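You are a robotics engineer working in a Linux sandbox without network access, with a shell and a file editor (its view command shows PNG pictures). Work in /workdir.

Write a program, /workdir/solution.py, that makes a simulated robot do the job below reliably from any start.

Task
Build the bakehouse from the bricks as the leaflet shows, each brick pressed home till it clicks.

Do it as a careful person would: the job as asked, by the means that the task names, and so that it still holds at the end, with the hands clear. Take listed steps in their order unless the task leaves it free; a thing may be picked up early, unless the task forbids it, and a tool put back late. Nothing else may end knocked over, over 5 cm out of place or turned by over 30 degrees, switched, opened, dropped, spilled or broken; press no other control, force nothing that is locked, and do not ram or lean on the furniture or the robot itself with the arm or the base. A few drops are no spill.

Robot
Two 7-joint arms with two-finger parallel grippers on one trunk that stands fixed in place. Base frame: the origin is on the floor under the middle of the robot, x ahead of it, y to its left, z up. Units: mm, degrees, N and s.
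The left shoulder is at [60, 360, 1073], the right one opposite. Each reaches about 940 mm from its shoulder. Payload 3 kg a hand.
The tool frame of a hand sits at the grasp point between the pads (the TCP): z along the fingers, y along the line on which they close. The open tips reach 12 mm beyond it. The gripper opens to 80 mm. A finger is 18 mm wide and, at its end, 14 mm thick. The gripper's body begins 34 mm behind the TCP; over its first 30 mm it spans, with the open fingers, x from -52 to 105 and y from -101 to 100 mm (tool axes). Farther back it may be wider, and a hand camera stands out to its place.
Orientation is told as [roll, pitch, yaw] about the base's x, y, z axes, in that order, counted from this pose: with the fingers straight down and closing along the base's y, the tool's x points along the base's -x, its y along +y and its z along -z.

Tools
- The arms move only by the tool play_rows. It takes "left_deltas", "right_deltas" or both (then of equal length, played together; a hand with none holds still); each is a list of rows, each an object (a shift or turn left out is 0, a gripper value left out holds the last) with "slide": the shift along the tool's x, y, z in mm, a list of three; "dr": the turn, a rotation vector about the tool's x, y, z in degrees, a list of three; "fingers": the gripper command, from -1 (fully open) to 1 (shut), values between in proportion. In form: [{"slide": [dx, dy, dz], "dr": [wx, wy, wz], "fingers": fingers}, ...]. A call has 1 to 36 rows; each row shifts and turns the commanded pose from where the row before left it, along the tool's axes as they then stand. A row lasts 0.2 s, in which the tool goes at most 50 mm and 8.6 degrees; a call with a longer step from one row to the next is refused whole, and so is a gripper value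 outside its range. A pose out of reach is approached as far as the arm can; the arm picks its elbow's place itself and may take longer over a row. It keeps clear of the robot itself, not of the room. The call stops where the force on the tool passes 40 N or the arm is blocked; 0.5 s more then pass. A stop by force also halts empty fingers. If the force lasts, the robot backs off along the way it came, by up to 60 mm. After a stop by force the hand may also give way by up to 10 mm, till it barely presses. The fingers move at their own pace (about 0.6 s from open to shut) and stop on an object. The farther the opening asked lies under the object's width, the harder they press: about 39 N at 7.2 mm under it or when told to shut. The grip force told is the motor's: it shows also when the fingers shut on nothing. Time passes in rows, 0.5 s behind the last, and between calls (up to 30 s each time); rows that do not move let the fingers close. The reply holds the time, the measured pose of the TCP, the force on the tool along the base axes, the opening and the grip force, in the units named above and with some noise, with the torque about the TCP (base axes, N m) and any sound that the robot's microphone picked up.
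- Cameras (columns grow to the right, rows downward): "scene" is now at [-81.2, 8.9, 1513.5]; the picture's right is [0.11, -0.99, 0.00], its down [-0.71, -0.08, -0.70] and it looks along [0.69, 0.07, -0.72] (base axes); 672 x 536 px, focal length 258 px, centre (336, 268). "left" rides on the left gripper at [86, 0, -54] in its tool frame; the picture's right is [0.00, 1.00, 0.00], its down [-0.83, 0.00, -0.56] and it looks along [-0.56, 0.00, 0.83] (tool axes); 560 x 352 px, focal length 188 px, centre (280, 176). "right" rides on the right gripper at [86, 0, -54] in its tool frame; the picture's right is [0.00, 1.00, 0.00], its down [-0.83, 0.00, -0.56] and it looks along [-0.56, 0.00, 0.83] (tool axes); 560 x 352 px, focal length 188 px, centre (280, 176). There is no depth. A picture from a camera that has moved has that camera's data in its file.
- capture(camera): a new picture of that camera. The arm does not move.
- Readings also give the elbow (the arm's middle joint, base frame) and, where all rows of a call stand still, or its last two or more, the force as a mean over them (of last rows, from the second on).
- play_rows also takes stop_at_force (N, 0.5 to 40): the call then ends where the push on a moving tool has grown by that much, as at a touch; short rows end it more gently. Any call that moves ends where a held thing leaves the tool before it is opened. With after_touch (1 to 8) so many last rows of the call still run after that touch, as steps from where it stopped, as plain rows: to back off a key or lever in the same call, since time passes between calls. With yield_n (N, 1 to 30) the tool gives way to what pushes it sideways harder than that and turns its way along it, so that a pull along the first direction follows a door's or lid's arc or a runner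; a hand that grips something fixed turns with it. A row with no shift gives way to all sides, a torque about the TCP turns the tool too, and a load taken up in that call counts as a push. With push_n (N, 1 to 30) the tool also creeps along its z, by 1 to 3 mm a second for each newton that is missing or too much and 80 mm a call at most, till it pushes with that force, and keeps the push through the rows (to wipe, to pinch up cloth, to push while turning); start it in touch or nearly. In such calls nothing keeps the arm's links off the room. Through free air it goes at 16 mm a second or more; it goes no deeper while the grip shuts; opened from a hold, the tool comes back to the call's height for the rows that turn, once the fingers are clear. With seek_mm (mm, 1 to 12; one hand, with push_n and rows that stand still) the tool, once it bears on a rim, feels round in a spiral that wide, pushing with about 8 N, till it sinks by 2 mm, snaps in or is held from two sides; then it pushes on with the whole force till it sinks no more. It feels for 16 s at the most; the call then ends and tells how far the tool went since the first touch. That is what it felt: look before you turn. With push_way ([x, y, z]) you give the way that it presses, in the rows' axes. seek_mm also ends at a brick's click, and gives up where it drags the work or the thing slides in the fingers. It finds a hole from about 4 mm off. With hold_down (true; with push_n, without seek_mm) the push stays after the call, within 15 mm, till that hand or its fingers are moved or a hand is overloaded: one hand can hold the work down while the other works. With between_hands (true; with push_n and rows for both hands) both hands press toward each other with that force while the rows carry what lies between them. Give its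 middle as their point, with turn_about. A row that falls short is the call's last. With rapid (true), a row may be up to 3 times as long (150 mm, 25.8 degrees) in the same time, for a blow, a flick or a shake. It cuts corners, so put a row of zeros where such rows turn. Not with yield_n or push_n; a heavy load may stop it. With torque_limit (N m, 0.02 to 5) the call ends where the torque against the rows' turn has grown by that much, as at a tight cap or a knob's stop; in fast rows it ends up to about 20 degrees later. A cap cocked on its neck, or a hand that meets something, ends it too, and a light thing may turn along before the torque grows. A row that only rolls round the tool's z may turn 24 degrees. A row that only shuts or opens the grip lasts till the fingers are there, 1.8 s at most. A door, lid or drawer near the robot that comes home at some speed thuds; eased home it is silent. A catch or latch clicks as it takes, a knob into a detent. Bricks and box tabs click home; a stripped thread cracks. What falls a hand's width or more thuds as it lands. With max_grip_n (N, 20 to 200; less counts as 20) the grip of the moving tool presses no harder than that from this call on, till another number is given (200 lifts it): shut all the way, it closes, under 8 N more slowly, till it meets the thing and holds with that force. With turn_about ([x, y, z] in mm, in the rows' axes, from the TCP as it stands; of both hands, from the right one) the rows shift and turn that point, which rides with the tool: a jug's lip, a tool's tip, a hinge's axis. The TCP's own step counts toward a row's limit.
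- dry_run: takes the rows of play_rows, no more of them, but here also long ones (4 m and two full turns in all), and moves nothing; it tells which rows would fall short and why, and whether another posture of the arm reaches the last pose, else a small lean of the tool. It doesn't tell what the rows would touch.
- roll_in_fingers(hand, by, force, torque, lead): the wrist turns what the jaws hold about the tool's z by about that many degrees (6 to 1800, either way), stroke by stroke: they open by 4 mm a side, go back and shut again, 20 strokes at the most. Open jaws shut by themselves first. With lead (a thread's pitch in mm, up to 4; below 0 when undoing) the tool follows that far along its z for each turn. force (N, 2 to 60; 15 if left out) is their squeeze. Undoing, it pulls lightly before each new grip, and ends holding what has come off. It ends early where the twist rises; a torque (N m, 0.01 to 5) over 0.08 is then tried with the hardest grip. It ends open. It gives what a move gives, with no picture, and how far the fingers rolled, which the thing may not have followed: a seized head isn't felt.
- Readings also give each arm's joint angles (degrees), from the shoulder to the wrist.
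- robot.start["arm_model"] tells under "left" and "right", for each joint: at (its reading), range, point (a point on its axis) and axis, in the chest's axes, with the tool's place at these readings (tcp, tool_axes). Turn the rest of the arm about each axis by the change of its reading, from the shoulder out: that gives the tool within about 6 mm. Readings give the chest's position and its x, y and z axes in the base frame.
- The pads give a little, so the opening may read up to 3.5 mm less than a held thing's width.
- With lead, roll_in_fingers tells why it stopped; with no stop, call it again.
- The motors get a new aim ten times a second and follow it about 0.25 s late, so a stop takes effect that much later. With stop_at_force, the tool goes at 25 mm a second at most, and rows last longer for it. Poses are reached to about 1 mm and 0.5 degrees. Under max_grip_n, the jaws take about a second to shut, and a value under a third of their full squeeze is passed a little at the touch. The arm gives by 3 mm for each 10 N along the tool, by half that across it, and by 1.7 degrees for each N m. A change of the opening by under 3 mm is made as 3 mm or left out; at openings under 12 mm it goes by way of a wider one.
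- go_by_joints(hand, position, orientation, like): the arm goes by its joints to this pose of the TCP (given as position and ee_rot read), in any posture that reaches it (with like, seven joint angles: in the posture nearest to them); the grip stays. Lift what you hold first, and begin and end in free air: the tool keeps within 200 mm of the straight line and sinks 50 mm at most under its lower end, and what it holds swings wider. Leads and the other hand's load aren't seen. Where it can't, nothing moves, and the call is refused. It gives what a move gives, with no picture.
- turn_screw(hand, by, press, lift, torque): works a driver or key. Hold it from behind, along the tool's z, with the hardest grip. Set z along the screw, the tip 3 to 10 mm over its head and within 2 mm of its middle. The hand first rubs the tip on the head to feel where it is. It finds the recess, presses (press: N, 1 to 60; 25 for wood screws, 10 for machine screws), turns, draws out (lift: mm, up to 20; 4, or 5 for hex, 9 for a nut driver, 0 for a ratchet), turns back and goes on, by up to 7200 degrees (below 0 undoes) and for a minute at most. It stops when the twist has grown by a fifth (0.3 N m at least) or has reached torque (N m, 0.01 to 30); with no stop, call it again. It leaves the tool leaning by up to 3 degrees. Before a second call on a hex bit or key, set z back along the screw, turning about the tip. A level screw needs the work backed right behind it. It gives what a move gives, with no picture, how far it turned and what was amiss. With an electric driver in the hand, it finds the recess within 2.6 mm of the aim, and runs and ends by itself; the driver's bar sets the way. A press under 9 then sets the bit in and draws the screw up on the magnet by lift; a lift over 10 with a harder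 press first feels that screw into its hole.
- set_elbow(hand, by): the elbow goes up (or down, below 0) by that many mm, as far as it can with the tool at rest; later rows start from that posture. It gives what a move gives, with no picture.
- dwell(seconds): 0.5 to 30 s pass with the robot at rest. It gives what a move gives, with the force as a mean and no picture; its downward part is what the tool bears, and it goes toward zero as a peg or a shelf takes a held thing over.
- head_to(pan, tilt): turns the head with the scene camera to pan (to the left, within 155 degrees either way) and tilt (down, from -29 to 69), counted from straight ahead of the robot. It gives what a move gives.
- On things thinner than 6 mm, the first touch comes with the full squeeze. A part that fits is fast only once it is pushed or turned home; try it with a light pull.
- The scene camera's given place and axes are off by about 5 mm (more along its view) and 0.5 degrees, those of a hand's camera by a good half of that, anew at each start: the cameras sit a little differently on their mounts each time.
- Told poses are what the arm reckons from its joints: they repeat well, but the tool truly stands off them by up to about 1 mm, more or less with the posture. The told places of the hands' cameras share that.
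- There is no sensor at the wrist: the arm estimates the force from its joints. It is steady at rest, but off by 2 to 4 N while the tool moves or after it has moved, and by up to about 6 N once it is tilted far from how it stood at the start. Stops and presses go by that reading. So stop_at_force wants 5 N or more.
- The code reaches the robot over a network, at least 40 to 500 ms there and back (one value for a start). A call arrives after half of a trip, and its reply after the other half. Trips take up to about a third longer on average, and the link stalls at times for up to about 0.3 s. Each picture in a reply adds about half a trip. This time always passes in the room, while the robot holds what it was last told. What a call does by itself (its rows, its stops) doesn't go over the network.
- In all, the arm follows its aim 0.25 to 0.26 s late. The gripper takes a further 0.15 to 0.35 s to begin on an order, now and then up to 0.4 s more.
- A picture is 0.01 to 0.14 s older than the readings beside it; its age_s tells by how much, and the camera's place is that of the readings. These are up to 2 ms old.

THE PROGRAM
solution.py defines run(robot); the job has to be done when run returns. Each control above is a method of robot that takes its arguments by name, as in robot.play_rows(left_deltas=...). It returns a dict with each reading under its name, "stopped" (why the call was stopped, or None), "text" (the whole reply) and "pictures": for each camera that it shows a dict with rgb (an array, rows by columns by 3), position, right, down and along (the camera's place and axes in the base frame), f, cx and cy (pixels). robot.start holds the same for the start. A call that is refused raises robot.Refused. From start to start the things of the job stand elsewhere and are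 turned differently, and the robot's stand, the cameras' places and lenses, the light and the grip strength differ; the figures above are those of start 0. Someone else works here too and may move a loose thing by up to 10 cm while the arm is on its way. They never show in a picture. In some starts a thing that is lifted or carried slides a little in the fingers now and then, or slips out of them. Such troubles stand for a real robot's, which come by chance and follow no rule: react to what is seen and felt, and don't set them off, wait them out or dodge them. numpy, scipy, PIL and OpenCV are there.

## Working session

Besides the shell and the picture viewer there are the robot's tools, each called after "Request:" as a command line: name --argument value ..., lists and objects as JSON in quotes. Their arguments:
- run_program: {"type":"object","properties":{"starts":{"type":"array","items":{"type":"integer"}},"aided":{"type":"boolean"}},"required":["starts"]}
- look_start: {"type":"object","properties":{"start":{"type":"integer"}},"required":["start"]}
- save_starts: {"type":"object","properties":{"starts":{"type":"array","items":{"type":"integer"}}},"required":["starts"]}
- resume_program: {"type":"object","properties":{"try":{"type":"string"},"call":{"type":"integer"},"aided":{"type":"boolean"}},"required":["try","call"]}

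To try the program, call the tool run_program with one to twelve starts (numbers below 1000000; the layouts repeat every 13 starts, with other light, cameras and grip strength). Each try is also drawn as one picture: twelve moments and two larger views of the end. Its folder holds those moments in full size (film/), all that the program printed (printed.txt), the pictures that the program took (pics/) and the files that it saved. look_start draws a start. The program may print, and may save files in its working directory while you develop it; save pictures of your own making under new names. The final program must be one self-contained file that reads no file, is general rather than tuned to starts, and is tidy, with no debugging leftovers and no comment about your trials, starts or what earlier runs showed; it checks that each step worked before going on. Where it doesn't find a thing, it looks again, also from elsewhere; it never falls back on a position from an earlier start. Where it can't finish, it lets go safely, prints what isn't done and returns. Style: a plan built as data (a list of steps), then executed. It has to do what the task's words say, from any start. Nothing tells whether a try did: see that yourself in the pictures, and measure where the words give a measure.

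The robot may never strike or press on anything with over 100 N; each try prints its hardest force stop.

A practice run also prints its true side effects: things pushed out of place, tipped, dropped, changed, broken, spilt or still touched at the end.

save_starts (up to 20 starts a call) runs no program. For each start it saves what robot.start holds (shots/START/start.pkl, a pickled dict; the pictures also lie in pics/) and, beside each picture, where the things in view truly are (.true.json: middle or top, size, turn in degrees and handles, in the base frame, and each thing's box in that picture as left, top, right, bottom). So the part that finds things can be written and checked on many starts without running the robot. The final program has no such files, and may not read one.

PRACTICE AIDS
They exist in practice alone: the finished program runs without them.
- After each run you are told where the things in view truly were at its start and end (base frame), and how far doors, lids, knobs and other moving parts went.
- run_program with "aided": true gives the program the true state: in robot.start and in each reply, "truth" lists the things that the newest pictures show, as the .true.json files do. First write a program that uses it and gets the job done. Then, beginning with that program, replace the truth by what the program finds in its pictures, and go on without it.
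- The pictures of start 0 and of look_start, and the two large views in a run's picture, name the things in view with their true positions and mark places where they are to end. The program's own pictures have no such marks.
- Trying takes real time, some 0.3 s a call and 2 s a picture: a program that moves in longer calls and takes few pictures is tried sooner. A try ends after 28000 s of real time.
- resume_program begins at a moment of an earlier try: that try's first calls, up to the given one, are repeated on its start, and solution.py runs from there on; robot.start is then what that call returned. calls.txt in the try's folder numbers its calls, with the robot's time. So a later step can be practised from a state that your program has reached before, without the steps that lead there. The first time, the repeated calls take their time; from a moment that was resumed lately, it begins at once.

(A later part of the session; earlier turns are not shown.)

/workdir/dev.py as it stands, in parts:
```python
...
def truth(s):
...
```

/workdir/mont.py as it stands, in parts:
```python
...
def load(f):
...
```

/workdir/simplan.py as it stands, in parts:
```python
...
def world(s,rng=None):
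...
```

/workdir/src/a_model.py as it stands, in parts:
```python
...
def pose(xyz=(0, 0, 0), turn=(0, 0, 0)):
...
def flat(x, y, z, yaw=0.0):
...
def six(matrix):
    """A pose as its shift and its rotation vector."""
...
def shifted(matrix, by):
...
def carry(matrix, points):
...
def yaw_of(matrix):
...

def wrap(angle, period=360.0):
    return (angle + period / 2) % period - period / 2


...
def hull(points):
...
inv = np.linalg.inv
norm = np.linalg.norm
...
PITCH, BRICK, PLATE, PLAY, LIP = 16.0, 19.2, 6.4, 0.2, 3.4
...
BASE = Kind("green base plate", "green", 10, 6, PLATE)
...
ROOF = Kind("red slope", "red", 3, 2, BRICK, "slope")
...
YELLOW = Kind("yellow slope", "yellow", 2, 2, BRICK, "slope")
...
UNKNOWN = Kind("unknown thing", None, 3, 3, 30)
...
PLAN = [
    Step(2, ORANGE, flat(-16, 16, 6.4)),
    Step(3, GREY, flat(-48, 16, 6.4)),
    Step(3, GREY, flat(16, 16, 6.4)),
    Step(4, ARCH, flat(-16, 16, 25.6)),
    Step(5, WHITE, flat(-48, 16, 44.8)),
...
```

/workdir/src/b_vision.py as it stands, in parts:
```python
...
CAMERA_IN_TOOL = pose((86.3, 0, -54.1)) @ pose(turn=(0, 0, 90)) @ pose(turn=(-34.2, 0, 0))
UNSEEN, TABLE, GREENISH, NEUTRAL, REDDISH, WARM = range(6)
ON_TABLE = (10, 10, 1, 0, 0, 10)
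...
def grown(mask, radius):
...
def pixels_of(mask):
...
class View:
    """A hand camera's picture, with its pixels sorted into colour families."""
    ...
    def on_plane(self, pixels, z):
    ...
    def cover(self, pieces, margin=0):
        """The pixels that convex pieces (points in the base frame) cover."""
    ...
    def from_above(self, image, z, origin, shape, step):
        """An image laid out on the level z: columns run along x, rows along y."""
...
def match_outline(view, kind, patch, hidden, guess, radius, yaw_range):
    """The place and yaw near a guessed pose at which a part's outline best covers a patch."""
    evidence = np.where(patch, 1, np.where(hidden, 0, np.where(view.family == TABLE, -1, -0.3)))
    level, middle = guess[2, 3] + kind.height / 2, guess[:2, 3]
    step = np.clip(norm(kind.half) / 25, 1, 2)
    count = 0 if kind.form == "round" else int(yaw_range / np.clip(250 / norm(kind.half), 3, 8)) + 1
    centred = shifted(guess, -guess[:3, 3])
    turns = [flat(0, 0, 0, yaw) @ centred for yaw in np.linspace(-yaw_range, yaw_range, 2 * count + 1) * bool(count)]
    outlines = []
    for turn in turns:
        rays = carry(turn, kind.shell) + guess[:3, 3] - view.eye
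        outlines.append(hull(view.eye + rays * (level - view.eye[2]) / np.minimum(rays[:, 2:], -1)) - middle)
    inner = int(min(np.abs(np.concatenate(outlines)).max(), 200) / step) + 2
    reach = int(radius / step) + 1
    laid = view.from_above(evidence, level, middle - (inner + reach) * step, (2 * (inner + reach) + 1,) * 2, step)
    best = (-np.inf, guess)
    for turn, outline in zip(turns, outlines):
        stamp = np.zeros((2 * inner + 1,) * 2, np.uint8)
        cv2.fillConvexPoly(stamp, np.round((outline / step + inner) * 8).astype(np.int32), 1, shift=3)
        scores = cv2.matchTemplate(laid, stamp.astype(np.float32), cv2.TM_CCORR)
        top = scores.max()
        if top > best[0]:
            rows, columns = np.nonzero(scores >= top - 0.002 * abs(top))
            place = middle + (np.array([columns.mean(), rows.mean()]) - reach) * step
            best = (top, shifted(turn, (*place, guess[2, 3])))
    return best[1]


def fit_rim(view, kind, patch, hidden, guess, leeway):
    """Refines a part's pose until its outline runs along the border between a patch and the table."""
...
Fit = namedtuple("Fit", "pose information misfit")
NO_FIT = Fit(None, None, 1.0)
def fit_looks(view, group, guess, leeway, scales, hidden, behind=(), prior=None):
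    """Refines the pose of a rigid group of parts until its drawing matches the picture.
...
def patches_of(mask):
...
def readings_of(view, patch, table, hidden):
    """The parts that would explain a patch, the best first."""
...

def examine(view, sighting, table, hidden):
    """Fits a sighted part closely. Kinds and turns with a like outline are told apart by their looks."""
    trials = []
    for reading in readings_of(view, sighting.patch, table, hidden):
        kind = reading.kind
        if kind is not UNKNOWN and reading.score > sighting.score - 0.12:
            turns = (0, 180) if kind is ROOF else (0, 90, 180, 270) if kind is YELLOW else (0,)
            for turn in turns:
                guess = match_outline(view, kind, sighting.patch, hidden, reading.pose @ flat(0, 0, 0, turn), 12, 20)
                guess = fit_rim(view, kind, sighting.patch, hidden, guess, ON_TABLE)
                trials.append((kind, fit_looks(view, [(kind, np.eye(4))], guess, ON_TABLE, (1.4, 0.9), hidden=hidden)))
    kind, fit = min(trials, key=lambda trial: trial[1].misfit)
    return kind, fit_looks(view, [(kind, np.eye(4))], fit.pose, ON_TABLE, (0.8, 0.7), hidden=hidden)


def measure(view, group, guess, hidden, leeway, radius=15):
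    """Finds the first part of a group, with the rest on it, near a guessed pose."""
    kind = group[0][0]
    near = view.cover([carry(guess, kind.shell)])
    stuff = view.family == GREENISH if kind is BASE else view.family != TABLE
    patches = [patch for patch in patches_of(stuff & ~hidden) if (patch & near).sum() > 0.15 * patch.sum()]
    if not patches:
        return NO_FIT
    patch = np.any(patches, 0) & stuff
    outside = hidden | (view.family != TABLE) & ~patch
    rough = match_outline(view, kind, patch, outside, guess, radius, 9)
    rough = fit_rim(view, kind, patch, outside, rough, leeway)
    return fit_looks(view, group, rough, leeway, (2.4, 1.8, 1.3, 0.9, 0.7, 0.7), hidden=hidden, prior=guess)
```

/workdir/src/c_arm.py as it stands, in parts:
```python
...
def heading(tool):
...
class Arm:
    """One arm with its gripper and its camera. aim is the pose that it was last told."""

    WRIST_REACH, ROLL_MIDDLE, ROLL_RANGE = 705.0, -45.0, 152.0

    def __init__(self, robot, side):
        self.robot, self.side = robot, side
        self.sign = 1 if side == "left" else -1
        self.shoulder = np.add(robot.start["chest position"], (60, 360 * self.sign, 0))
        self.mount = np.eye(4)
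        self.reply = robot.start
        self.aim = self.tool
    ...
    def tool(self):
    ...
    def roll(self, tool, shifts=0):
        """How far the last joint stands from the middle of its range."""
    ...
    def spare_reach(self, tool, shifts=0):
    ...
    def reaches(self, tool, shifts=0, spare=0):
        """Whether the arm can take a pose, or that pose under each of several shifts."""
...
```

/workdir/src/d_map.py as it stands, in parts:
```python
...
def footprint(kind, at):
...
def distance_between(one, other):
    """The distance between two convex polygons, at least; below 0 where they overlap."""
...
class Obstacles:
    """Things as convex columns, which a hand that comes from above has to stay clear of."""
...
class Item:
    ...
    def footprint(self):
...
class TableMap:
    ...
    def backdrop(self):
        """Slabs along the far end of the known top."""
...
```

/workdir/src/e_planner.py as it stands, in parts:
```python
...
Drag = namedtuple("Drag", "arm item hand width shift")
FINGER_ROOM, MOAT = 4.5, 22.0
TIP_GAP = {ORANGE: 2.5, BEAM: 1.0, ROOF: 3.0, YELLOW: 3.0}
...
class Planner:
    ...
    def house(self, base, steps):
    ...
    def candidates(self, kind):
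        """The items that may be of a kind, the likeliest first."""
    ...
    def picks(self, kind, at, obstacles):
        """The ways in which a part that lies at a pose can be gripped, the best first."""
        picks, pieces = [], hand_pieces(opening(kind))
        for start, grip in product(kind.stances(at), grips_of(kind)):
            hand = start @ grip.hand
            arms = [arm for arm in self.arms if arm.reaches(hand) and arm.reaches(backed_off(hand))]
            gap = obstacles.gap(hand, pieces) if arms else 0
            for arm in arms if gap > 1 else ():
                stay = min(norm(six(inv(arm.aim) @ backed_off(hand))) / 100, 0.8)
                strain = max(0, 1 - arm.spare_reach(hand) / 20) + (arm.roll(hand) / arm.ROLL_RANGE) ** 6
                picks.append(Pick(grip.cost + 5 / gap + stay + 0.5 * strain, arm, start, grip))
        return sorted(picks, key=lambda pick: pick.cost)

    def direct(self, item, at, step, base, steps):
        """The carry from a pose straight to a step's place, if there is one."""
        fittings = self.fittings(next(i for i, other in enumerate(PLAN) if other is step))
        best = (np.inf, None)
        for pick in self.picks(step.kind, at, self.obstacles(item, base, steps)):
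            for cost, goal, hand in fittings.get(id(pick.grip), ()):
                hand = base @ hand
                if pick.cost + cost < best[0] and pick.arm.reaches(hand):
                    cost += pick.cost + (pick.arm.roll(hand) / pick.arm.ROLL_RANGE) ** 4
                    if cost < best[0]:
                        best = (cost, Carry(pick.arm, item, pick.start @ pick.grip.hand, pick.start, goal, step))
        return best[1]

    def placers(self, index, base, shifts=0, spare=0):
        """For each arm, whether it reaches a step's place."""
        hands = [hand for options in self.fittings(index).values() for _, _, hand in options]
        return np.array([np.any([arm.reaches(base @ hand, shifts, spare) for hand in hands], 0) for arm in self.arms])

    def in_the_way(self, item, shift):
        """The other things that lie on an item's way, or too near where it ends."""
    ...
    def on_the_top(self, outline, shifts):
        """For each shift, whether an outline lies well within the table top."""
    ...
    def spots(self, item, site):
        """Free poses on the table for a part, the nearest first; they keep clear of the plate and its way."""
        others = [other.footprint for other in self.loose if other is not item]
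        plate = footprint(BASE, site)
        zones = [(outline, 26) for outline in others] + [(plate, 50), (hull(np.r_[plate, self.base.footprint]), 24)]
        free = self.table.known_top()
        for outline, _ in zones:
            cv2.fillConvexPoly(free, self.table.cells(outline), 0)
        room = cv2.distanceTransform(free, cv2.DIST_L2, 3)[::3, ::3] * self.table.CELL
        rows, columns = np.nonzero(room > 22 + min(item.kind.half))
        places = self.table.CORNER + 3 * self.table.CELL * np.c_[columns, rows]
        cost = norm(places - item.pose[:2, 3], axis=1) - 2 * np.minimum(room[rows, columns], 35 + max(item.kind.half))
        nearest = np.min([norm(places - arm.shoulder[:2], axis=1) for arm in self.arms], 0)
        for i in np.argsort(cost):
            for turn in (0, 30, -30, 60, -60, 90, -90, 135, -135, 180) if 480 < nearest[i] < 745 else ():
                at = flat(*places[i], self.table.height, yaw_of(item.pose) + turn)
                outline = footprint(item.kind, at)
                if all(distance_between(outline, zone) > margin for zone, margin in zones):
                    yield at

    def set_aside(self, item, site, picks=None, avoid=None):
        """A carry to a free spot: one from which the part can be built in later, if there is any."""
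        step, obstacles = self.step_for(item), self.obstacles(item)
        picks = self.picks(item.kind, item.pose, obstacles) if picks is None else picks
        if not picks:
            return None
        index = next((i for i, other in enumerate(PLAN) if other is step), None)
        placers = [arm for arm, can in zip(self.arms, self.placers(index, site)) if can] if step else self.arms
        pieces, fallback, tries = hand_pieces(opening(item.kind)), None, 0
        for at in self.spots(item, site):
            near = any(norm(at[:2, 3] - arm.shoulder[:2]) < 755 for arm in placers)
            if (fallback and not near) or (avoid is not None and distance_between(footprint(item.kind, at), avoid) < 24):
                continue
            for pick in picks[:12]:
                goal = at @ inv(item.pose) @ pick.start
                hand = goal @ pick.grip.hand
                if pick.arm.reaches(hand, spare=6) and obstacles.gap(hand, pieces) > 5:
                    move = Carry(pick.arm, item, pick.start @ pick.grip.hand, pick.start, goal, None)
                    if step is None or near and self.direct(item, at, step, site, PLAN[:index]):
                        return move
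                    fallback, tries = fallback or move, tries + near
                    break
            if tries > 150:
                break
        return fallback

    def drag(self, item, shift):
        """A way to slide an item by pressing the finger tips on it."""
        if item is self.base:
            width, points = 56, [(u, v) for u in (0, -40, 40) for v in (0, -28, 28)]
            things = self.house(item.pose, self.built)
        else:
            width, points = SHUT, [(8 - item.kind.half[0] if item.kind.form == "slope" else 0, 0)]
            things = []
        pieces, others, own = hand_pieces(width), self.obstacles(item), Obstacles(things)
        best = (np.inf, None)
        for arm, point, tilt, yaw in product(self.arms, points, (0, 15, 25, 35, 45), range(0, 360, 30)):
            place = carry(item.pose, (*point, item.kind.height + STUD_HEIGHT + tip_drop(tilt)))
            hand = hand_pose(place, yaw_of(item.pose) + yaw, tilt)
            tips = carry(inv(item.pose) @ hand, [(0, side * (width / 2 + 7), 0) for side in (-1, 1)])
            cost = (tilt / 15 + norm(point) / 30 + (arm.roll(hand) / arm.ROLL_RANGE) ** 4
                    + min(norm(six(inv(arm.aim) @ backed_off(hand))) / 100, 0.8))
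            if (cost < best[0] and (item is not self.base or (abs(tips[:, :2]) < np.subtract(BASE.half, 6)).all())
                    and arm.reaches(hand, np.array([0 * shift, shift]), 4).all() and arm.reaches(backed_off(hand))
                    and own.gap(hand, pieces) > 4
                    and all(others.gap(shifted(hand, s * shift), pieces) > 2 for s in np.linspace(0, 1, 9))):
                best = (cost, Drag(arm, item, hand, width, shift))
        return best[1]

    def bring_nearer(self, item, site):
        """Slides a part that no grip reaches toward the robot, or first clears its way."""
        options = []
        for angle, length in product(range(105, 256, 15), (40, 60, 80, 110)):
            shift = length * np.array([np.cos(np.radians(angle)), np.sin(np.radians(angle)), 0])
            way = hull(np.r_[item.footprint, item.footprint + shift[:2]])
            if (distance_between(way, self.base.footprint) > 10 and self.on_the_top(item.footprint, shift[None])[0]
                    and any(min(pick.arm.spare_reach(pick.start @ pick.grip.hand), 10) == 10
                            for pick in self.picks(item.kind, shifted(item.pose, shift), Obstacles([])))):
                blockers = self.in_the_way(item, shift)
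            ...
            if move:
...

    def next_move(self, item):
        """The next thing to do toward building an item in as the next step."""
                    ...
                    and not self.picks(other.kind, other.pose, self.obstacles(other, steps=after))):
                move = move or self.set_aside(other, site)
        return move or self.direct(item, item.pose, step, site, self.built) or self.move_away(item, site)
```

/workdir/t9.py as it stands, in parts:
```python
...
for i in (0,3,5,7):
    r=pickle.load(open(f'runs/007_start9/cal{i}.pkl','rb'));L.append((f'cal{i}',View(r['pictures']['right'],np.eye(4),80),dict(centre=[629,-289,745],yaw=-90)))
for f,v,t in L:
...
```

```bash
cd /workdir; python - <<'E'
p='src/c_arm.py';s=open(p).read()
s=s.replace("705.0, -45.0, 152.0","714.0, -45.0, 152.0")
open(p,'w').write(s)
p='src/e_planner.py';s=open(p).read()
s=s.replace("FINGER_ROOM, MOAT = 4.5, 22.0","FINGER_ROOM, MOAT, EASY_REACH = 4.5, 22.0, 10.0")
s=s.replace("strain = max(0, 1 - arm.spare_reach(hand) / 20)","strain = max(0, 1.5 - arm.spare_reach(hand) / 20)")
s=s.replace("if pick.cost + cost < best[0] and pick.arm.reaches(hand):","if pick.cost + cost < best[0] and pick.arm.reaches(hand, spare=EASY_REACH):")
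s=s.replace("np.any([arm.reaches(base @ hand, shifts, spare) for hand in hands], 0) for arm in self.arms])","np.any([arm.reaches(base @ hand, shifts, EASY_REACH + spare) for hand in hands], 0)\n                         for arm in self.arms])")
s=s.replace("pick.arm.reaches(hand, spare=6)","pick.arm.reaches(hand, spare=EASY_REACH)")
s=s.replace("""            things = []
""","""            things = []
            lever = carry(inv(item.pose), carry(item.pose, (*points[0], 0)) + 11 * shift / norm(shift))
            if (abs(lever[:2]) > item.kind.half).any():
                return None
""")
s=s.replace("(0, 15, 25, 35, 45), range(0, 360, 30)):","(0, 15, 25, 35, 45), range(0, 360, 15)):")
s=s.replace("arm.reaches(hand, np.array([0 * shift, shift]), 4).all()","arm.reaches(hand, np.array([0 * shift, shift]), 2).all()")
s=s.replace("""            cost = (tilt / 15 + norm(point) / 30 + (arm.roll(hand) / arm.ROLL_RANGE) ** 4
""","""            cost = (tilt / 15 + norm(point) / 30 + (arm.roll(hand) / arm.ROLL_RANGE) ** 4
                    + max(0, 1.5 - arm.spare_reach(hand) / 10)
""")
s=s.replace("min(pick.arm.spare_reach(pick.start @ pick.grip.hand), 10) == 10","pick.arm.reaches(pick.start @ pick.grip.hand, spare=2 * EASY_REACH)")
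open(p,'w').write(s)
E
(timeout 550 python simplan.py 0 13 > /tmp/a.txt &  timeout 550 python simplan.py 13 45 > /tmp/b.txt; wait); cat /tmp/a.txt; grep STUCK /tmp/b.txt; cut -d' ' -f1-3 /tmp/b.txt | tr '\n' ';'
```

```text
0 18 5s r:yellow sl/0/143 r:grey bric/0/124 rDRAG:green bas/0>646,-186 L/15 R L R R L L/15 R rDRAG:red slope/45>845,-138 R/15 R R L/15 L R/15
1 17 4s r:red brick/0/115 rDRAG:green bas/0>742,-67 R R R/15 L/15 R l:white bri/25/121 L L/15 R R R R L/15 R L/15
2 17 3s rDRAG:green bas/0>689,-118 L/15 R/15 R rDRAG:white arc/35>782,-105 R R L l:long brow/35/174 L R R R R L/15 L R/15
3 17 5s r:grey bric/0/115 rDRAG:green bas/0>675,-94 L R R L R L L R/15 R/15 rDRAG:red slope/35>830,-230 R R R/15 R STUCK yellow slope
4 16 4s r:white bri/0/149 lDRAG:green bas/25>729,42 L R/15 R L L L L/15 R R/15 R R R/15 R R/15
5 16 7s L r:grey bric/0/194 L/15 L/15 L R/15 L L rDRAG:red brick/35>850,-96 R/15 R/15 L/15 R/15 L/15 L L/15
6 17 4s r:grey bric/0/162 rDRAG:green bas/35>722,0 R R L L R L L R L L R l:brown bri/0/256 R/15 L R/15
7 18 6s r:red slope/0/172 l:white arc/0/33 lDRAG:green bas/15>660,107 L R L L R L L R R R r:black bri/45/135 R L/15 L L/15
8 20 5s l:brown bri/0/96 lDRAG:green bas/0>660,130 R r:grey bric/25/112 L R L L L L R R/15 R lDRAG:black bri/35>849,91 l:black bri/25/150 R R/15 L/15 r:yellow sl/0/31 R/15
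9 18 7s r:red slope/0/70 rDRAG:green bas/0>629,-169 L R R r:white arc/15/174 L R L/15 L R R R R L/15 L r:yellow sl/15/66 R/15
10 21 6s r:white bri/0/81 l:brown bri/0/152 l:red slope/0/155 lDRAG:green bas/0>677,21 L R/15 R/15 R R L L R L R rDRAG:black bri/45>846,-44 r:black bri/25/111 R L/15 R r:yellow sl/15/57 R/15
11 17 6s r:grey bric/0/58 l:white bri/0/109 rDRAG:green bas/0>760,-32 L/15 R L L/15 R L R R R R R L/15 L/15 R/15
12 19 5s l:red slope/0/158 l:black bri/0/94 lDRAG:green bas/25>691,-2 L L R r:white arc/15/253 R R L r:red brick/0/25 L/15 R R R L L/15 L R/15
16 16 6s L R/15 R L R/15 L L/15 R/15 r:red slope/15/60 R/15 rDRAG:red slope/35>830,-230 R R R/15 L STUCK yellow slope
29 17 6s l:white rou/0/63 rDRAG:green bas/0>660,-54 L R R L R L L R/15 R/15 rDRAG:red slope/35>830,-230 R R R/15 L STUCK yellow slope
42 18 10s L/15 R R L/15 R L L rDRAG:red brick/25>849,-144 rDRAG:red brick/15>809,-144 R rDRAG:red slope/15>827,-213 R rDRAG:red slope/25>867,-225 R/15 R L/15 R STUCK yellow slope
43 13 8s l:white bri/0/66 r:brown bri/0/62 r:grey bric/0/77 rDRAG:green bas/15>743,-31 L R R L L L/15 L/15 L STUCK red slope
13 19 5s;14 17 5s;15 17 3s;16 16 6s;17 45 21s;18 19 5s;19 20 6s;20 19 4s;21 22 7s;22 18 5s;23 20 7s;24 17 6s;25 19 5s;26 17 4s;27 17 7s;28 18 3s;29 17 6s;30 19 5s;31 17 5s;32 16 4s;33 17 5s;34 21 6s;35 18 4s;36 19 6s;37 18 4s;38 19 5s;39 18 8s;40 18 6s;41 19 6s;42 18 10s;43 13 8s;44 19 7s;
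```

```bash
cd /workdir; python - <<'E'
p='src/e_planner.py';s=open(p).read()
s=s.replace("[(8 - item.kind.half[0] if item.kind.form == \"slope\" else 0, 0)]","[(10.5 - item.kind.half[0] if item.kind.form == \"slope\" else 0, 0)]")
s=s.replace("arm.reaches(hand, np.array([0 * shift, shift]), 2).all()","arm.reaches(hand, np.array([0 * shift, shift])).all()")
open(p,'w').write(s)
E
python simplan.py 3 4; python simplan.py 17 18; python t12.py 43
```

```text
3 19 4s r:grey bric/0/115 rDRAG:green bas/0>675,-94 L R R L R L L R/15 R/15 rDRAG:red slope/35>830,-230 R R R/15 R rDRAG:yellow sl/45>899,-472 r:yellow sl/25/105 R/15
17 45 24s r:brown bri/0/47 r:grey bric/0/77 r:brown bri/0/34 rDRAG:red slope/0>754,-74 rDRAG:red slope/0>725,-45 l:white bri/0/66 rDRAG:red slope/0>697,-17 l:white bri/0/0 l:white bri/0/0 l:white bri/0/0 l:white bri/0/0 l:white bri/0/0 l:white bri/0/0 l:white bri/0/0 l:white bri/0/0 l:white bri/0/0 l:white bri/0/0 l:white bri/0/0 l:white bri/0/0 l:white bri/0/0 l:white bri/0/0 l:white bri/0/0 l:white bri/0/0 l:white bri/0/0 l:white bri/0/0 l:white bri/0/0 l:white bri/0/0 l:white bri/0/0 l:white bri/0/0 l:white bri/0/0 l:white bri/0/0 l:white bri/0/0 l:white bri/0/0 l:white bri/0/0 l:white bri/0/0 l:white bri/0/0 l:white bri/0/0 l:white bri/0/0 l:white bri/0/0 l:white bri/0/0 l:white bri/0/0 l:white bri/0/0 l:white bri/0/0 l:white bri/0/0 l:white bri/0/0
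43 red slope [ 782. -102.  740.    0.    0.  133.] base [743. -31. 740.   0.   0. -50.] shift [0. 0. 0.] picks 0 32 32 [ True  True] [('red slope', array([ 782., -102.])), ('red slope', array([ 672., -220.])), ('black brick', array([ 748., -407.])), ('brown brick', array([ 660., -120.])), ('yellow slope', array([ 686., -346.])), ('white round brick', array([611., 166.]))]
```

```bash
cd /workdir; python - <<'E'
p='src/e_planner.py';s=open(p).read()
s=s.replace("""                if all(distance_between(outline, zone) > margin for zone, margin in zones):
""","""                if ((turn or norm(places[i] - item.pose[:2, 3]) > 15)
                        and all(distance_between(outline, zone) > margin for zone, margin in zones)):
""")
a=s.index("    def bring_nearer");b=s.index("    def next_move")
s=s[:a]+'''    def slide_free(self, item, site):
        """Slides a part that no grip gets at to where one does, or first clears its way."""
        options, plate = [], self.base.footprint
        fixed = Obstacles(self.table.backdrop() + [(BASE, self.base.pose)] + self.house(self.base.pose, PLAN))
        for angle, length in product(range(0, 360, 15), (40, 60, 80, 110)):
            shift = length * np.array([np.cos(np.radians(angle)), np.sin(np.radians(angle)), 0])
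            way = hull(np.r_[item.footprint, item.footprint + shift[:2]])
            if (distance_between(way, plate) > min(10, distance_between(item.footprint, plate) - 1)
                    and self.on_the_top(item.footprint, shift[None])[0]
                    and any(pick.arm.reaches(pick.start @ pick.grip.hand, spare=2 * EASY_REACH)
                            for pick in self.picks(item.kind, shifted(item.pose, shift), fixed))):
                blockers = self.in_the_way(item, shift)
                options.append((len(blockers), length, abs(angle - 180), shift, blockers, way))
        for _, _, _, shift, blockers, way in sorted(options, key=lambda option: option[:3]):
            move = self.set_aside(blockers[0], site, avoid=way) if blockers else self.drag(item, shift)
            if move:
                return move
        return None

    def move_away(self, item, site):
        """Any move that gets a part toward a better spot: a carry, clearing its neighbours, or a drag."""
        move = self.set_aside(item, site)
        fixed = Obstacles(self.table.backdrop() + [(BASE, self.base.pose)] + self.house(self.base.pose, self.built))
        if move is None and self.picks(item.kind, item.pose, fixed):
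            room = footprint(UNKNOWN, item.pose @ np.diag([3.0, 3.0, 1, 1]))
            near = sorted((other for other in self.loose if other is not item and distance_between(other.footprint, room) < 20),
                          key=lambda other: distance_between(other.footprint, item.footprint))
            move = next(filter(None, (self.set_aside(other, site, avoid=room) for other in near)), None)
        return move or self.slide_free(item, site)

'''+s[b:]
s=s.replace("move = move or self.set_aside(other, site)\n","move = move or self.move_away(other, site)\n")
open(p,'w').write(s)
E
(timeout 550 python simplan.py 0 30 > /tmp/a.txt &  timeout 550 python simplan.py 30 62 > /tmp/b.txt; wait); head -13 /tmp/a.txt; grep -h STUCK /tmp/[ab].txt; cat /tmp/[ab].txt| cut -d' ' -f1-3 | tr '\n' ';'
```

```text
0 18 5s r:yellow sl/0/143 r:grey bric/0/124 rDRAG:green bas/0>646,-186 L/15 R L R R L L/15 R rDRAG:red slope/45>845,-138 R/15 R R L/15 L R/15
1 17 5s r:red brick/0/115 rDRAG:green bas/0>742,-67 R R R/15 L/15 R l:white bri/25/121 L L/15 R R R R L/15 R L/15
2 17 4s rDRAG:green bas/0>689,-118 L/15 R/15 R rDRAG:white arc/35>793,-188 R R L l:long brow/35/174 L R R R R L/15 L R/15
3 19 6s r:grey bric/0/115 rDRAG:green bas/0>675,-94 L R R L R L L R/15 R/15 rDRAG:red slope/35>815,-285 R R R/15 R rDRAG:yellow sl/45>894,-492 r:yellow sl/25/100 R/15
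4 16 5s r:white bri/0/149 lDRAG:green bas/25>729,42 L R/15 R L L L L/15 R R/15 R R R/15 R R/15
5 16 8s rDRAG:red brick/35>850,-136 L r:grey bric/0/194 L/15 L/15 L R/15 L L R/15 R/15 L/15 R/15 L/15 L L/15
6 17 5s r:grey bric/0/162 rDRAG:green bas/35>722,0 R R L L R L L R L L R l:brown bri/0/256 R/15 L R/15
7 18 4s r:red slope/0/172 l:white arc/0/33 lDRAG:green bas/15>660,107 L R L L R L L R R R r:black bri/45/135 R L/15 L L/15
8 19 5s l:brown bri/0/96 lDRAG:green bas/0>660,130 lDRAG:black bri/45>810,79 R r:grey bric/25/112 L R L L L L R R/15 R L/15 R/15 L/15 r:yellow sl/0/31 R/15
9 18 5s r:red slope/0/70 rDRAG:green bas/0>629,-169 L R R r:white arc/15/174 L R L/15 L R R R R L/15 L r:yellow sl/15/66 R/15
10 21 8s r:white bri/0/81 l:brown bri/0/152 l:red slope/0/155 lDRAG:green bas/0>677,21 L R/15 R/15 R R L L R L R rDRAG:black bri/45>847,-54 r:black bri/25/105 R L/15 R r:yellow sl/15/57 R/15
11 17 5s r:grey bric/0/58 l:white bri/0/109 rDRAG:green bas/0>760,-32 L/15 R L L/15 R L R R R R R L/15 L/15 R/15
12 19 4s l:red slope/0/158 l:black bri/0/94 lDRAG:green bas/25>691,-2 L L R r:white arc/15/253 R R L r:red brick/0/25 L/15 R R R L L/15 L R/15
16 16 7s L R/15 R L R/15 L L/15 R/15 r:red slope/15/60 R/15 rDRAG:red slope/35>815,-285 R R R/15 L STUCK yellow slope
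29 17 7s l:white rou/0/63 rDRAG:green bas/0>660,-54 L R R L R L L R/15 R/15 rDRAG:red slope/35>815,-285 R R R/15 L STUCK yellow slope
0 18 5s;1 17 5s;2 17 4s;3 19 6s;4 16 5s;5 16 8s;6 17 5s;7 18 4s;8 19 5s;9 18 5s;10 21 8s;11 17 5s;12 19 4s;13 19 5s;14 17 5s;15 17 3s;16 16 7s;17 20 8s;18 19 6s;19 20 7s;20 19 4s;21 21 6s;22 18 5s;23 20 7s;24 17 5s;25 19 5s;26 17 4s;27 17 6s;28 18 4s;29 17 7s;30 19 7s;31 17 7s;32 16 5s;33 17 4s;34 20 5s;35 18 3s;36 19 6s;37 18 5s;38 19 6s;39 18 7s;40 18 4s;41 19 7s;42 19 10s;43 19 8s;44 19 6s;45 18 5s;46 18 4s;47 22 7s;48 19 7s;49 20 6s;50 16 3s;51 18 4s;52 18 5s;Traceback (most recent call last):
  File "/workdir/simplan.py", line 39, in <module>
    for s in range(int(sys.argv[1]),int(sys.argv[2])): sim(s,np.random.default_rng(s) if s>12 else None)
                                                       ~~~^^^^^^^^^^^^^^^^^^^^^^^^^^^^^^^^^^^^^^^^^^^^^^
  File "/workdir/simplan.py", line 24, in sim
    p=world(s,rng);log=[];t0=time.time()
  File "/workdir/simplan.py", line 5, in world
    st=pickle.load(open(f'shots/{s}/start.pkl','rb'));r=FakeRobot(st)
                   ~~~~^^^^^^^^^^^^^^^^^^^^^^^^^^^^^
FileNotFoundError: [Errno 2] No such file or directory: 'shots/53/start.pkl'
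```

```bash
cd /workdir; python - <<'E'
from simplan import *
for s in (3,16,29,42):
    st=pickle.load(open(f'shots/{s}/start.pkl','rb'));print(s,st['chest position'],st['chest axes'],[(t['centre'],t['yaw']) for t in truth(s) if 'yellow' in t['name']])
    p=world(s);it=p.candidates(YELLOW)[0]
    print([(round(at[0,3]),round(at[1,3])) for k,at in p.table.backdrop()][:12], p.on_the_top(it.footprint,np.array([[-60,0,0.]])),p.drag(it,np.array([-60,0,0.])) is not None)
E
```

```text
3 [0.1, -0.2, 1073.0] [[1.0, 0.0, 0.0], [0.0, 1.0, 0.0], [0.0, 0.0, 1.0]] [([934.0, -492.0, 752.0], 133.0)]
[(940, -722), (1085, -682), (1055, -642), (1020, -602), (1015, -562), (1025, -522), (1075, -482), (1135, -442), (1260, -402), (1260, -362), (1260, -322), (1260, -282)] [ True] True
16 [-0.2, -0.1, 1073.0] [[1.0, -0.0002, 0.0], [0.0002, 1.0, 0.0], [0.0, 0.0, 1.0]] [([934.0, -492.0, 752.0], 133.0)]
[(1040, -722), (1010, -682), (980, -642), (945, -602), (935, -562), (935, -522), (980, -482), (1025, -442), (1235, -402), (1245, -362), (1255, -322), (1255, -282)] [ True] False
29 [-0.0, 0.1, 1072.9] [[1.0, -0.0002, 0.0], [0.0002, 1.0, 0.0], [0.0, 0.0, 1.0]] [([934.0, -492.0, 752.0], 133.0)]
[(1020, -722), (990, -682), (960, -642), (935, -602), (935, -562), (935, -522), (990, -482), (1300, -442), (1300, -402), (1300, -362), (1300, -322), (1300, -282)] [ True] False
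42 [0.2, 0.0, 1073.0] [[1.0, -0.0002, 0.0], [0.0002, 1.0, 0.0], [0.0, 0.0, 1.0]] [([934.0, -492.0, 752.0], 133.0)]
[(1130, -722), (1100, -682), (1070, -642), (1020, -602), (970, -562), (955, -522), (955, -482), (990, -442), (1300, -402), (1300, -362), (1300, -322), (1300, -282)] [ True] True
```

```bash
cd /workdir; python - <<'E'
from dev import *
L=[]
for s in range(53):
    st=pickle.load(open(f'shots/{s}/start.pkl','rb'))
    class R: start=st
    for side in('left','right'):
        a=Arm(R,side);p=st['pictures'][side]
        axes=np.stack([p["right"],p["down"],p["along"]],1);told=pose(p["position"],Rotation.from_matrix(axes).as_rotvec(degrees=True))
        L.append(np.r_[six(inv(a.tool)@told@inv(CAMERA_IN_TOOL)),p['f'],a.tool[:3,3]])
L=np.array(L);print(L.mean(0),L.std(0),L.min(0),L.max(0),sep='\n')
print(p.keys(),p['position'],p['along'])
E
```

```text
[  -0.06   -0.02    0.05    0.01   -0.02   -0.01  187.9   561.43    6.95 1027.87]
[  0.34   0.38   0.38   0.05   0.05   0.05   0.    52.1  245.58  28.61]
[  -0.84   -0.85   -0.59   -0.1    -0.15   -0.12  187.9   437.4  -419.3   975.1 ]
[   0.61    0.62    0.69    0.13    0.1     0.11  187.9   667.6   377.2  1079.8 ]
dict_keys(['position', 'right', 'down', 'along', 'f', 'cx', 'cy', 'age_s', 'rgb']) [ 435.2 -269.5 1070.5] [ 0.56 -0.   -0.83]
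```

```bash
cd /workdir; python - <<'E'
from dev import *
for i in range(9):
    r=pickle.load(open(f'runs/007_start9/cal{i}.pkl','rb'))
    class R: start={**r['reading'],'chest position':[0,0,1073]}
    a=Arm(R,'right');p=r['pictures']['right']
    axes=np.stack([p["right"],p["down"],p["along"]],1);told=pose(p["position"],Rotation.from_matrix(axes).as_rotvec(degrees=True))
    t=told@inv(CAMERA_IN_TOOL)
    print(round(heading(a.tool)),six(inv(a.tool)@t),t[:3,3]-a.tool[:3,3],p['position'],repr(p['along'].tolist()))
E
```

```text
0 [-0.19  0.11  0.32  0.04 -0.19  0.09] [ 0.19  0.12 -0.32] [ 563.2 -287.8  953.9] [0.5619, -0.0001, -0.8272]
0 [-0.1   0.83  0.69  0.06  0.09  0.04] [ 0.11  0.83 -0.69] [ 562.7 -288.9  864.2] [0.5621, -0.0007, -0.827]
70 [-0.39 -0.08 -0.12 -0.06  0.02  0.31] [0.21 0.34 0.12] [ 607.  -350.4  863.6] [0.1922, 0.5232, -0.8302]
140 [-0.25 -0.38 -0.49 -0.07 -0.03  0.29] [0.05 0.46 0.49] [ 679.1 -331.5  864.3] [-0.4289, 0.3617, -0.8278]
-101 [ 0.99 -0.24 -0.12  0.03 -0.05  0.08] [-0.05  1.01  0.12] [ 647.2 -216.2  864. ] [-0.1083, -0.5508, -0.8276]
-140 [ 0.74 -0.33 -0.44  0.03 -0.06 -0.04] [0.35 0.72 0.44] [ 679.7 -245.5  864.9] [-0.429, -0.3579, -0.8294]
-101 [ 0.05 -0.04 -0.47  0.03 -0.08  0.11] [-0.03  0.05  0.47] [ 642.9 -220.1  848.4] [-0.1048, -0.549, -0.8292]
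-101 [ 0.13 -0.07 -0.39  0.02  0.01  0.03] [-0.05  0.14  0.39] [ 642.8 -220.1  848.4] [-0.1049, -0.5492, -0.8291]
-101 [ 0.03 -0.05 -0.39  0.02  0.01  0.03] [-0.05  0.04  0.39] [ 642.8 -220.1  848.4] [-0.1049, -0.5492, -0.8291]
```

```bash
cd /workdir; python - <<'E'
p='src/b_vision.py';s=open(p).read()
a=s.index("def examine(")
s=s[:a]+'''def examine(view, sighting, table, hidden):
    """Fits a sighted part closely. Kinds and turns with a like outline are told apart by their looks."""
    trials = []
    for reading in readings_of(view, sighting.patch, table, hidden):
        kind = reading.kind
        if kind is not UNKNOWN and reading.score > sighting.score - 0.12:
            turns = (0, 180) if kind is ROOF else (0, 90, 180, 270) if kind is YELLOW else (0,)
            for turn in turns:
                guess = match_outline(view, kind, sighting.patch, hidden, reading.pose @ flat(0, 0, 0, turn), 12, 20)
                guess = fit_rim(view, kind, sighting.patch, hidden, guess, ON_TABLE)
                trials.append((kind, fit_looks(view, [(kind, np.eye(4))], guess, ON_TABLE, (1.4, 0.9), hidden)))
    if not trials:
        return UNKNOWN, Fit(sighting.pose, None, 1.0)
    kind, fit = min(trials, key=lambda trial: trial[1].misfit)
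    return kind, fit_looks(view, [(kind, np.eye(4))], fit.pose, ON_TABLE, (0.8, 0.7), hidden)


def measure(view, group, guess, hidden, leeway, radius=15, yaw_range=9):
    """Finds the first part of a group, with the rest on it, near a guessed pose."""
    kind = group[0][0]
    near = view.cover([carry(guess, kind.shell)])
    stuff = view.family == GREENISH if kind is BASE else view.family != TABLE
    patches = [patch for patch in patches_of(stuff & ~hidden) if (patch & near).sum() > 0.15 * patch.sum()]
    if not patches:
        return NO_FIT
    patch = np.any(patches, 0) & stuff
    outside = hidden | (view.family != TABLE) & ~patch
    rough = match_outline(view, kind, patch, outside, guess, radius, yaw_range)
    rough = fit_rim(view, kind, patch, outside, rough, np.multiply(leeway, (1, 1, 1, 0, 0, 1)))
    return fit_looks(view, group, rough, leeway, (2.2, 1.5, 1.0, 0.7, 0.7), hidden, prior=level(rough, guess[2, 3]))


def gauge_table(view):
    """The table's height, from how large the base plate looks; None unless all of it is in view."""
    for patch in sorted(patches_of((view.family == GREENISH) & ~view.blind), key=np.sum)[-1:]:
        middle, sides, yaw = cv2.minAreaRect(hull(view.on_plane(hull(pixels_of(patch)), view.eye[2] - 300)))
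        if 1.3 < max(sides) / min(sides) < 2 and not grown(patch, 3)[view.blind].any():
            scale = np.sqrt(4 * np.prod(BASE.half) / np.prod(sides))
            place = view.eye + scale * 1.04 * (np.r_[middle, view.eye[2] - 300] - view.eye) - (0, 0, PLATE)
            guess = flat(*place, yaw + 90 * (sides[0] < sides[1]))
            fit = measure(view, [(BASE, np.eye(4))], guess, view.blind, (30, 30, 30, 0, 0, 10))
            return fit.pose[2, 3] if fit.misfit < 0.8 else None
    return None


def solve_mount(sights, guess):
    """From fits of one part in several views: how the camera really sits on its mount, the part's
    pose, and how badly the views disagree."""
    floor = np.diag((0.3, 0.3, 0.3, 0.2, 0.2, 0.2)) ** 2
    roots = [inv(np.linalg.cholesky(inv(fit.information + 0.01 * np.eye(6)) + floor)) for _, fit in sights]

    def unpack(values):
        return pose(values[:3], values[3:6]), guess @ flat(*values[6:])

    def errors(values):
        mount, at = unpack(values)
        return np.concatenate([root @ six(inv(view.told @ mount @ view.from_base @ fit.pose) @ at)
                               for root, (view, fit) in zip(roots, sights)] + [values[:6] / (3, 3, 5, 0.4, 0.4, 0.4)])

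    result = least_squares(errors, np.zeros(10), loss="soft_l1")
    return *unpack(result.x), np.sqrt(np.mean(result.fun ** 2))
'''
open(p,'w').write(s)
p='src/a_model.py';s=open(p).read()
s=s.replace('''def wrap(angle''','''def level(matrix, z):
    """A pose laid flat at a height."""
    return flat(*matrix[:2, 3], z, yaw_of(matrix))


def wrap(angle''')
open(p,'w').write(s)
p='src/b_vision.py';s=open(p).read()
s=s.replace("level, middle = guess[2, 3] + kind.height / 2","z, middle = guess[2, 3] + kind.height / 2").replace("rays * (level - view.eye[2])","rays * (z - view.eye[2])").replace("view.from_above(evidence, level,","view.from_above(evidence, z,")
open(p,'w').write(s)
E
cat > t13.py <<'E'
from dev import *
t0=time.time()
for s in range(0,53):
    st=pickle.load(open(f'shots/{s}/start.pkl','rb'))
    h=[gauge_table(View(st['pictures'][c],np.eye(4),80)) for c in('left','right')]
    print(s,[None if x is None else round(float(x)) for x in h],end='; ')
print(time.time()-t0)
E
python t13.py
```

```text
0 [732, 740]; 1 [None, 740]; 2 [None, 740]; 3 [734, 736]; 4 [None, None]; 5 [None, None]; 6 [None, 733]; 7 [None, None]; 8 [735, 744]; 9 [737, 743]; 10 [None, 733]; 11 [None, None]; 12 [None, 732]; 13 [730, 737]; 14 [735, 741]; 15 [741, 732]; 16 [None, None]; 17 [None, None]; 18 [742, 741]; 19 [None, 738]; 20 [None, None]; 21 [None, None]; 22 [None, 742]; 23 [None, 735]; 24 [737, 735]; 25 [None, None]; 26 [740, 735]; 27 [748, 735]; 28 [735, None]; 29 [740, None]; 30 [None, None]; 31 [None, 743]; 32 [736, None]; 33 [None, 740]; 34 [747, 737]; 35 [None, 741]; 36 [None, 742]; 37 [None, None]; 38 [736, 735]; 39 [736, 745]; 40 [737, 737]; 41 [None, 742]; 42 [737, 742]; 43 [737, 742]; 44 [None, 736]; 45 [733, None]; 46 [730, None]; 47 [743, 740]; 48 [None, 738]; 49 [None,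 None]; 50 [739, None]; 51 [None, None]; 52 [745, 734]; 21.65381097793579
```

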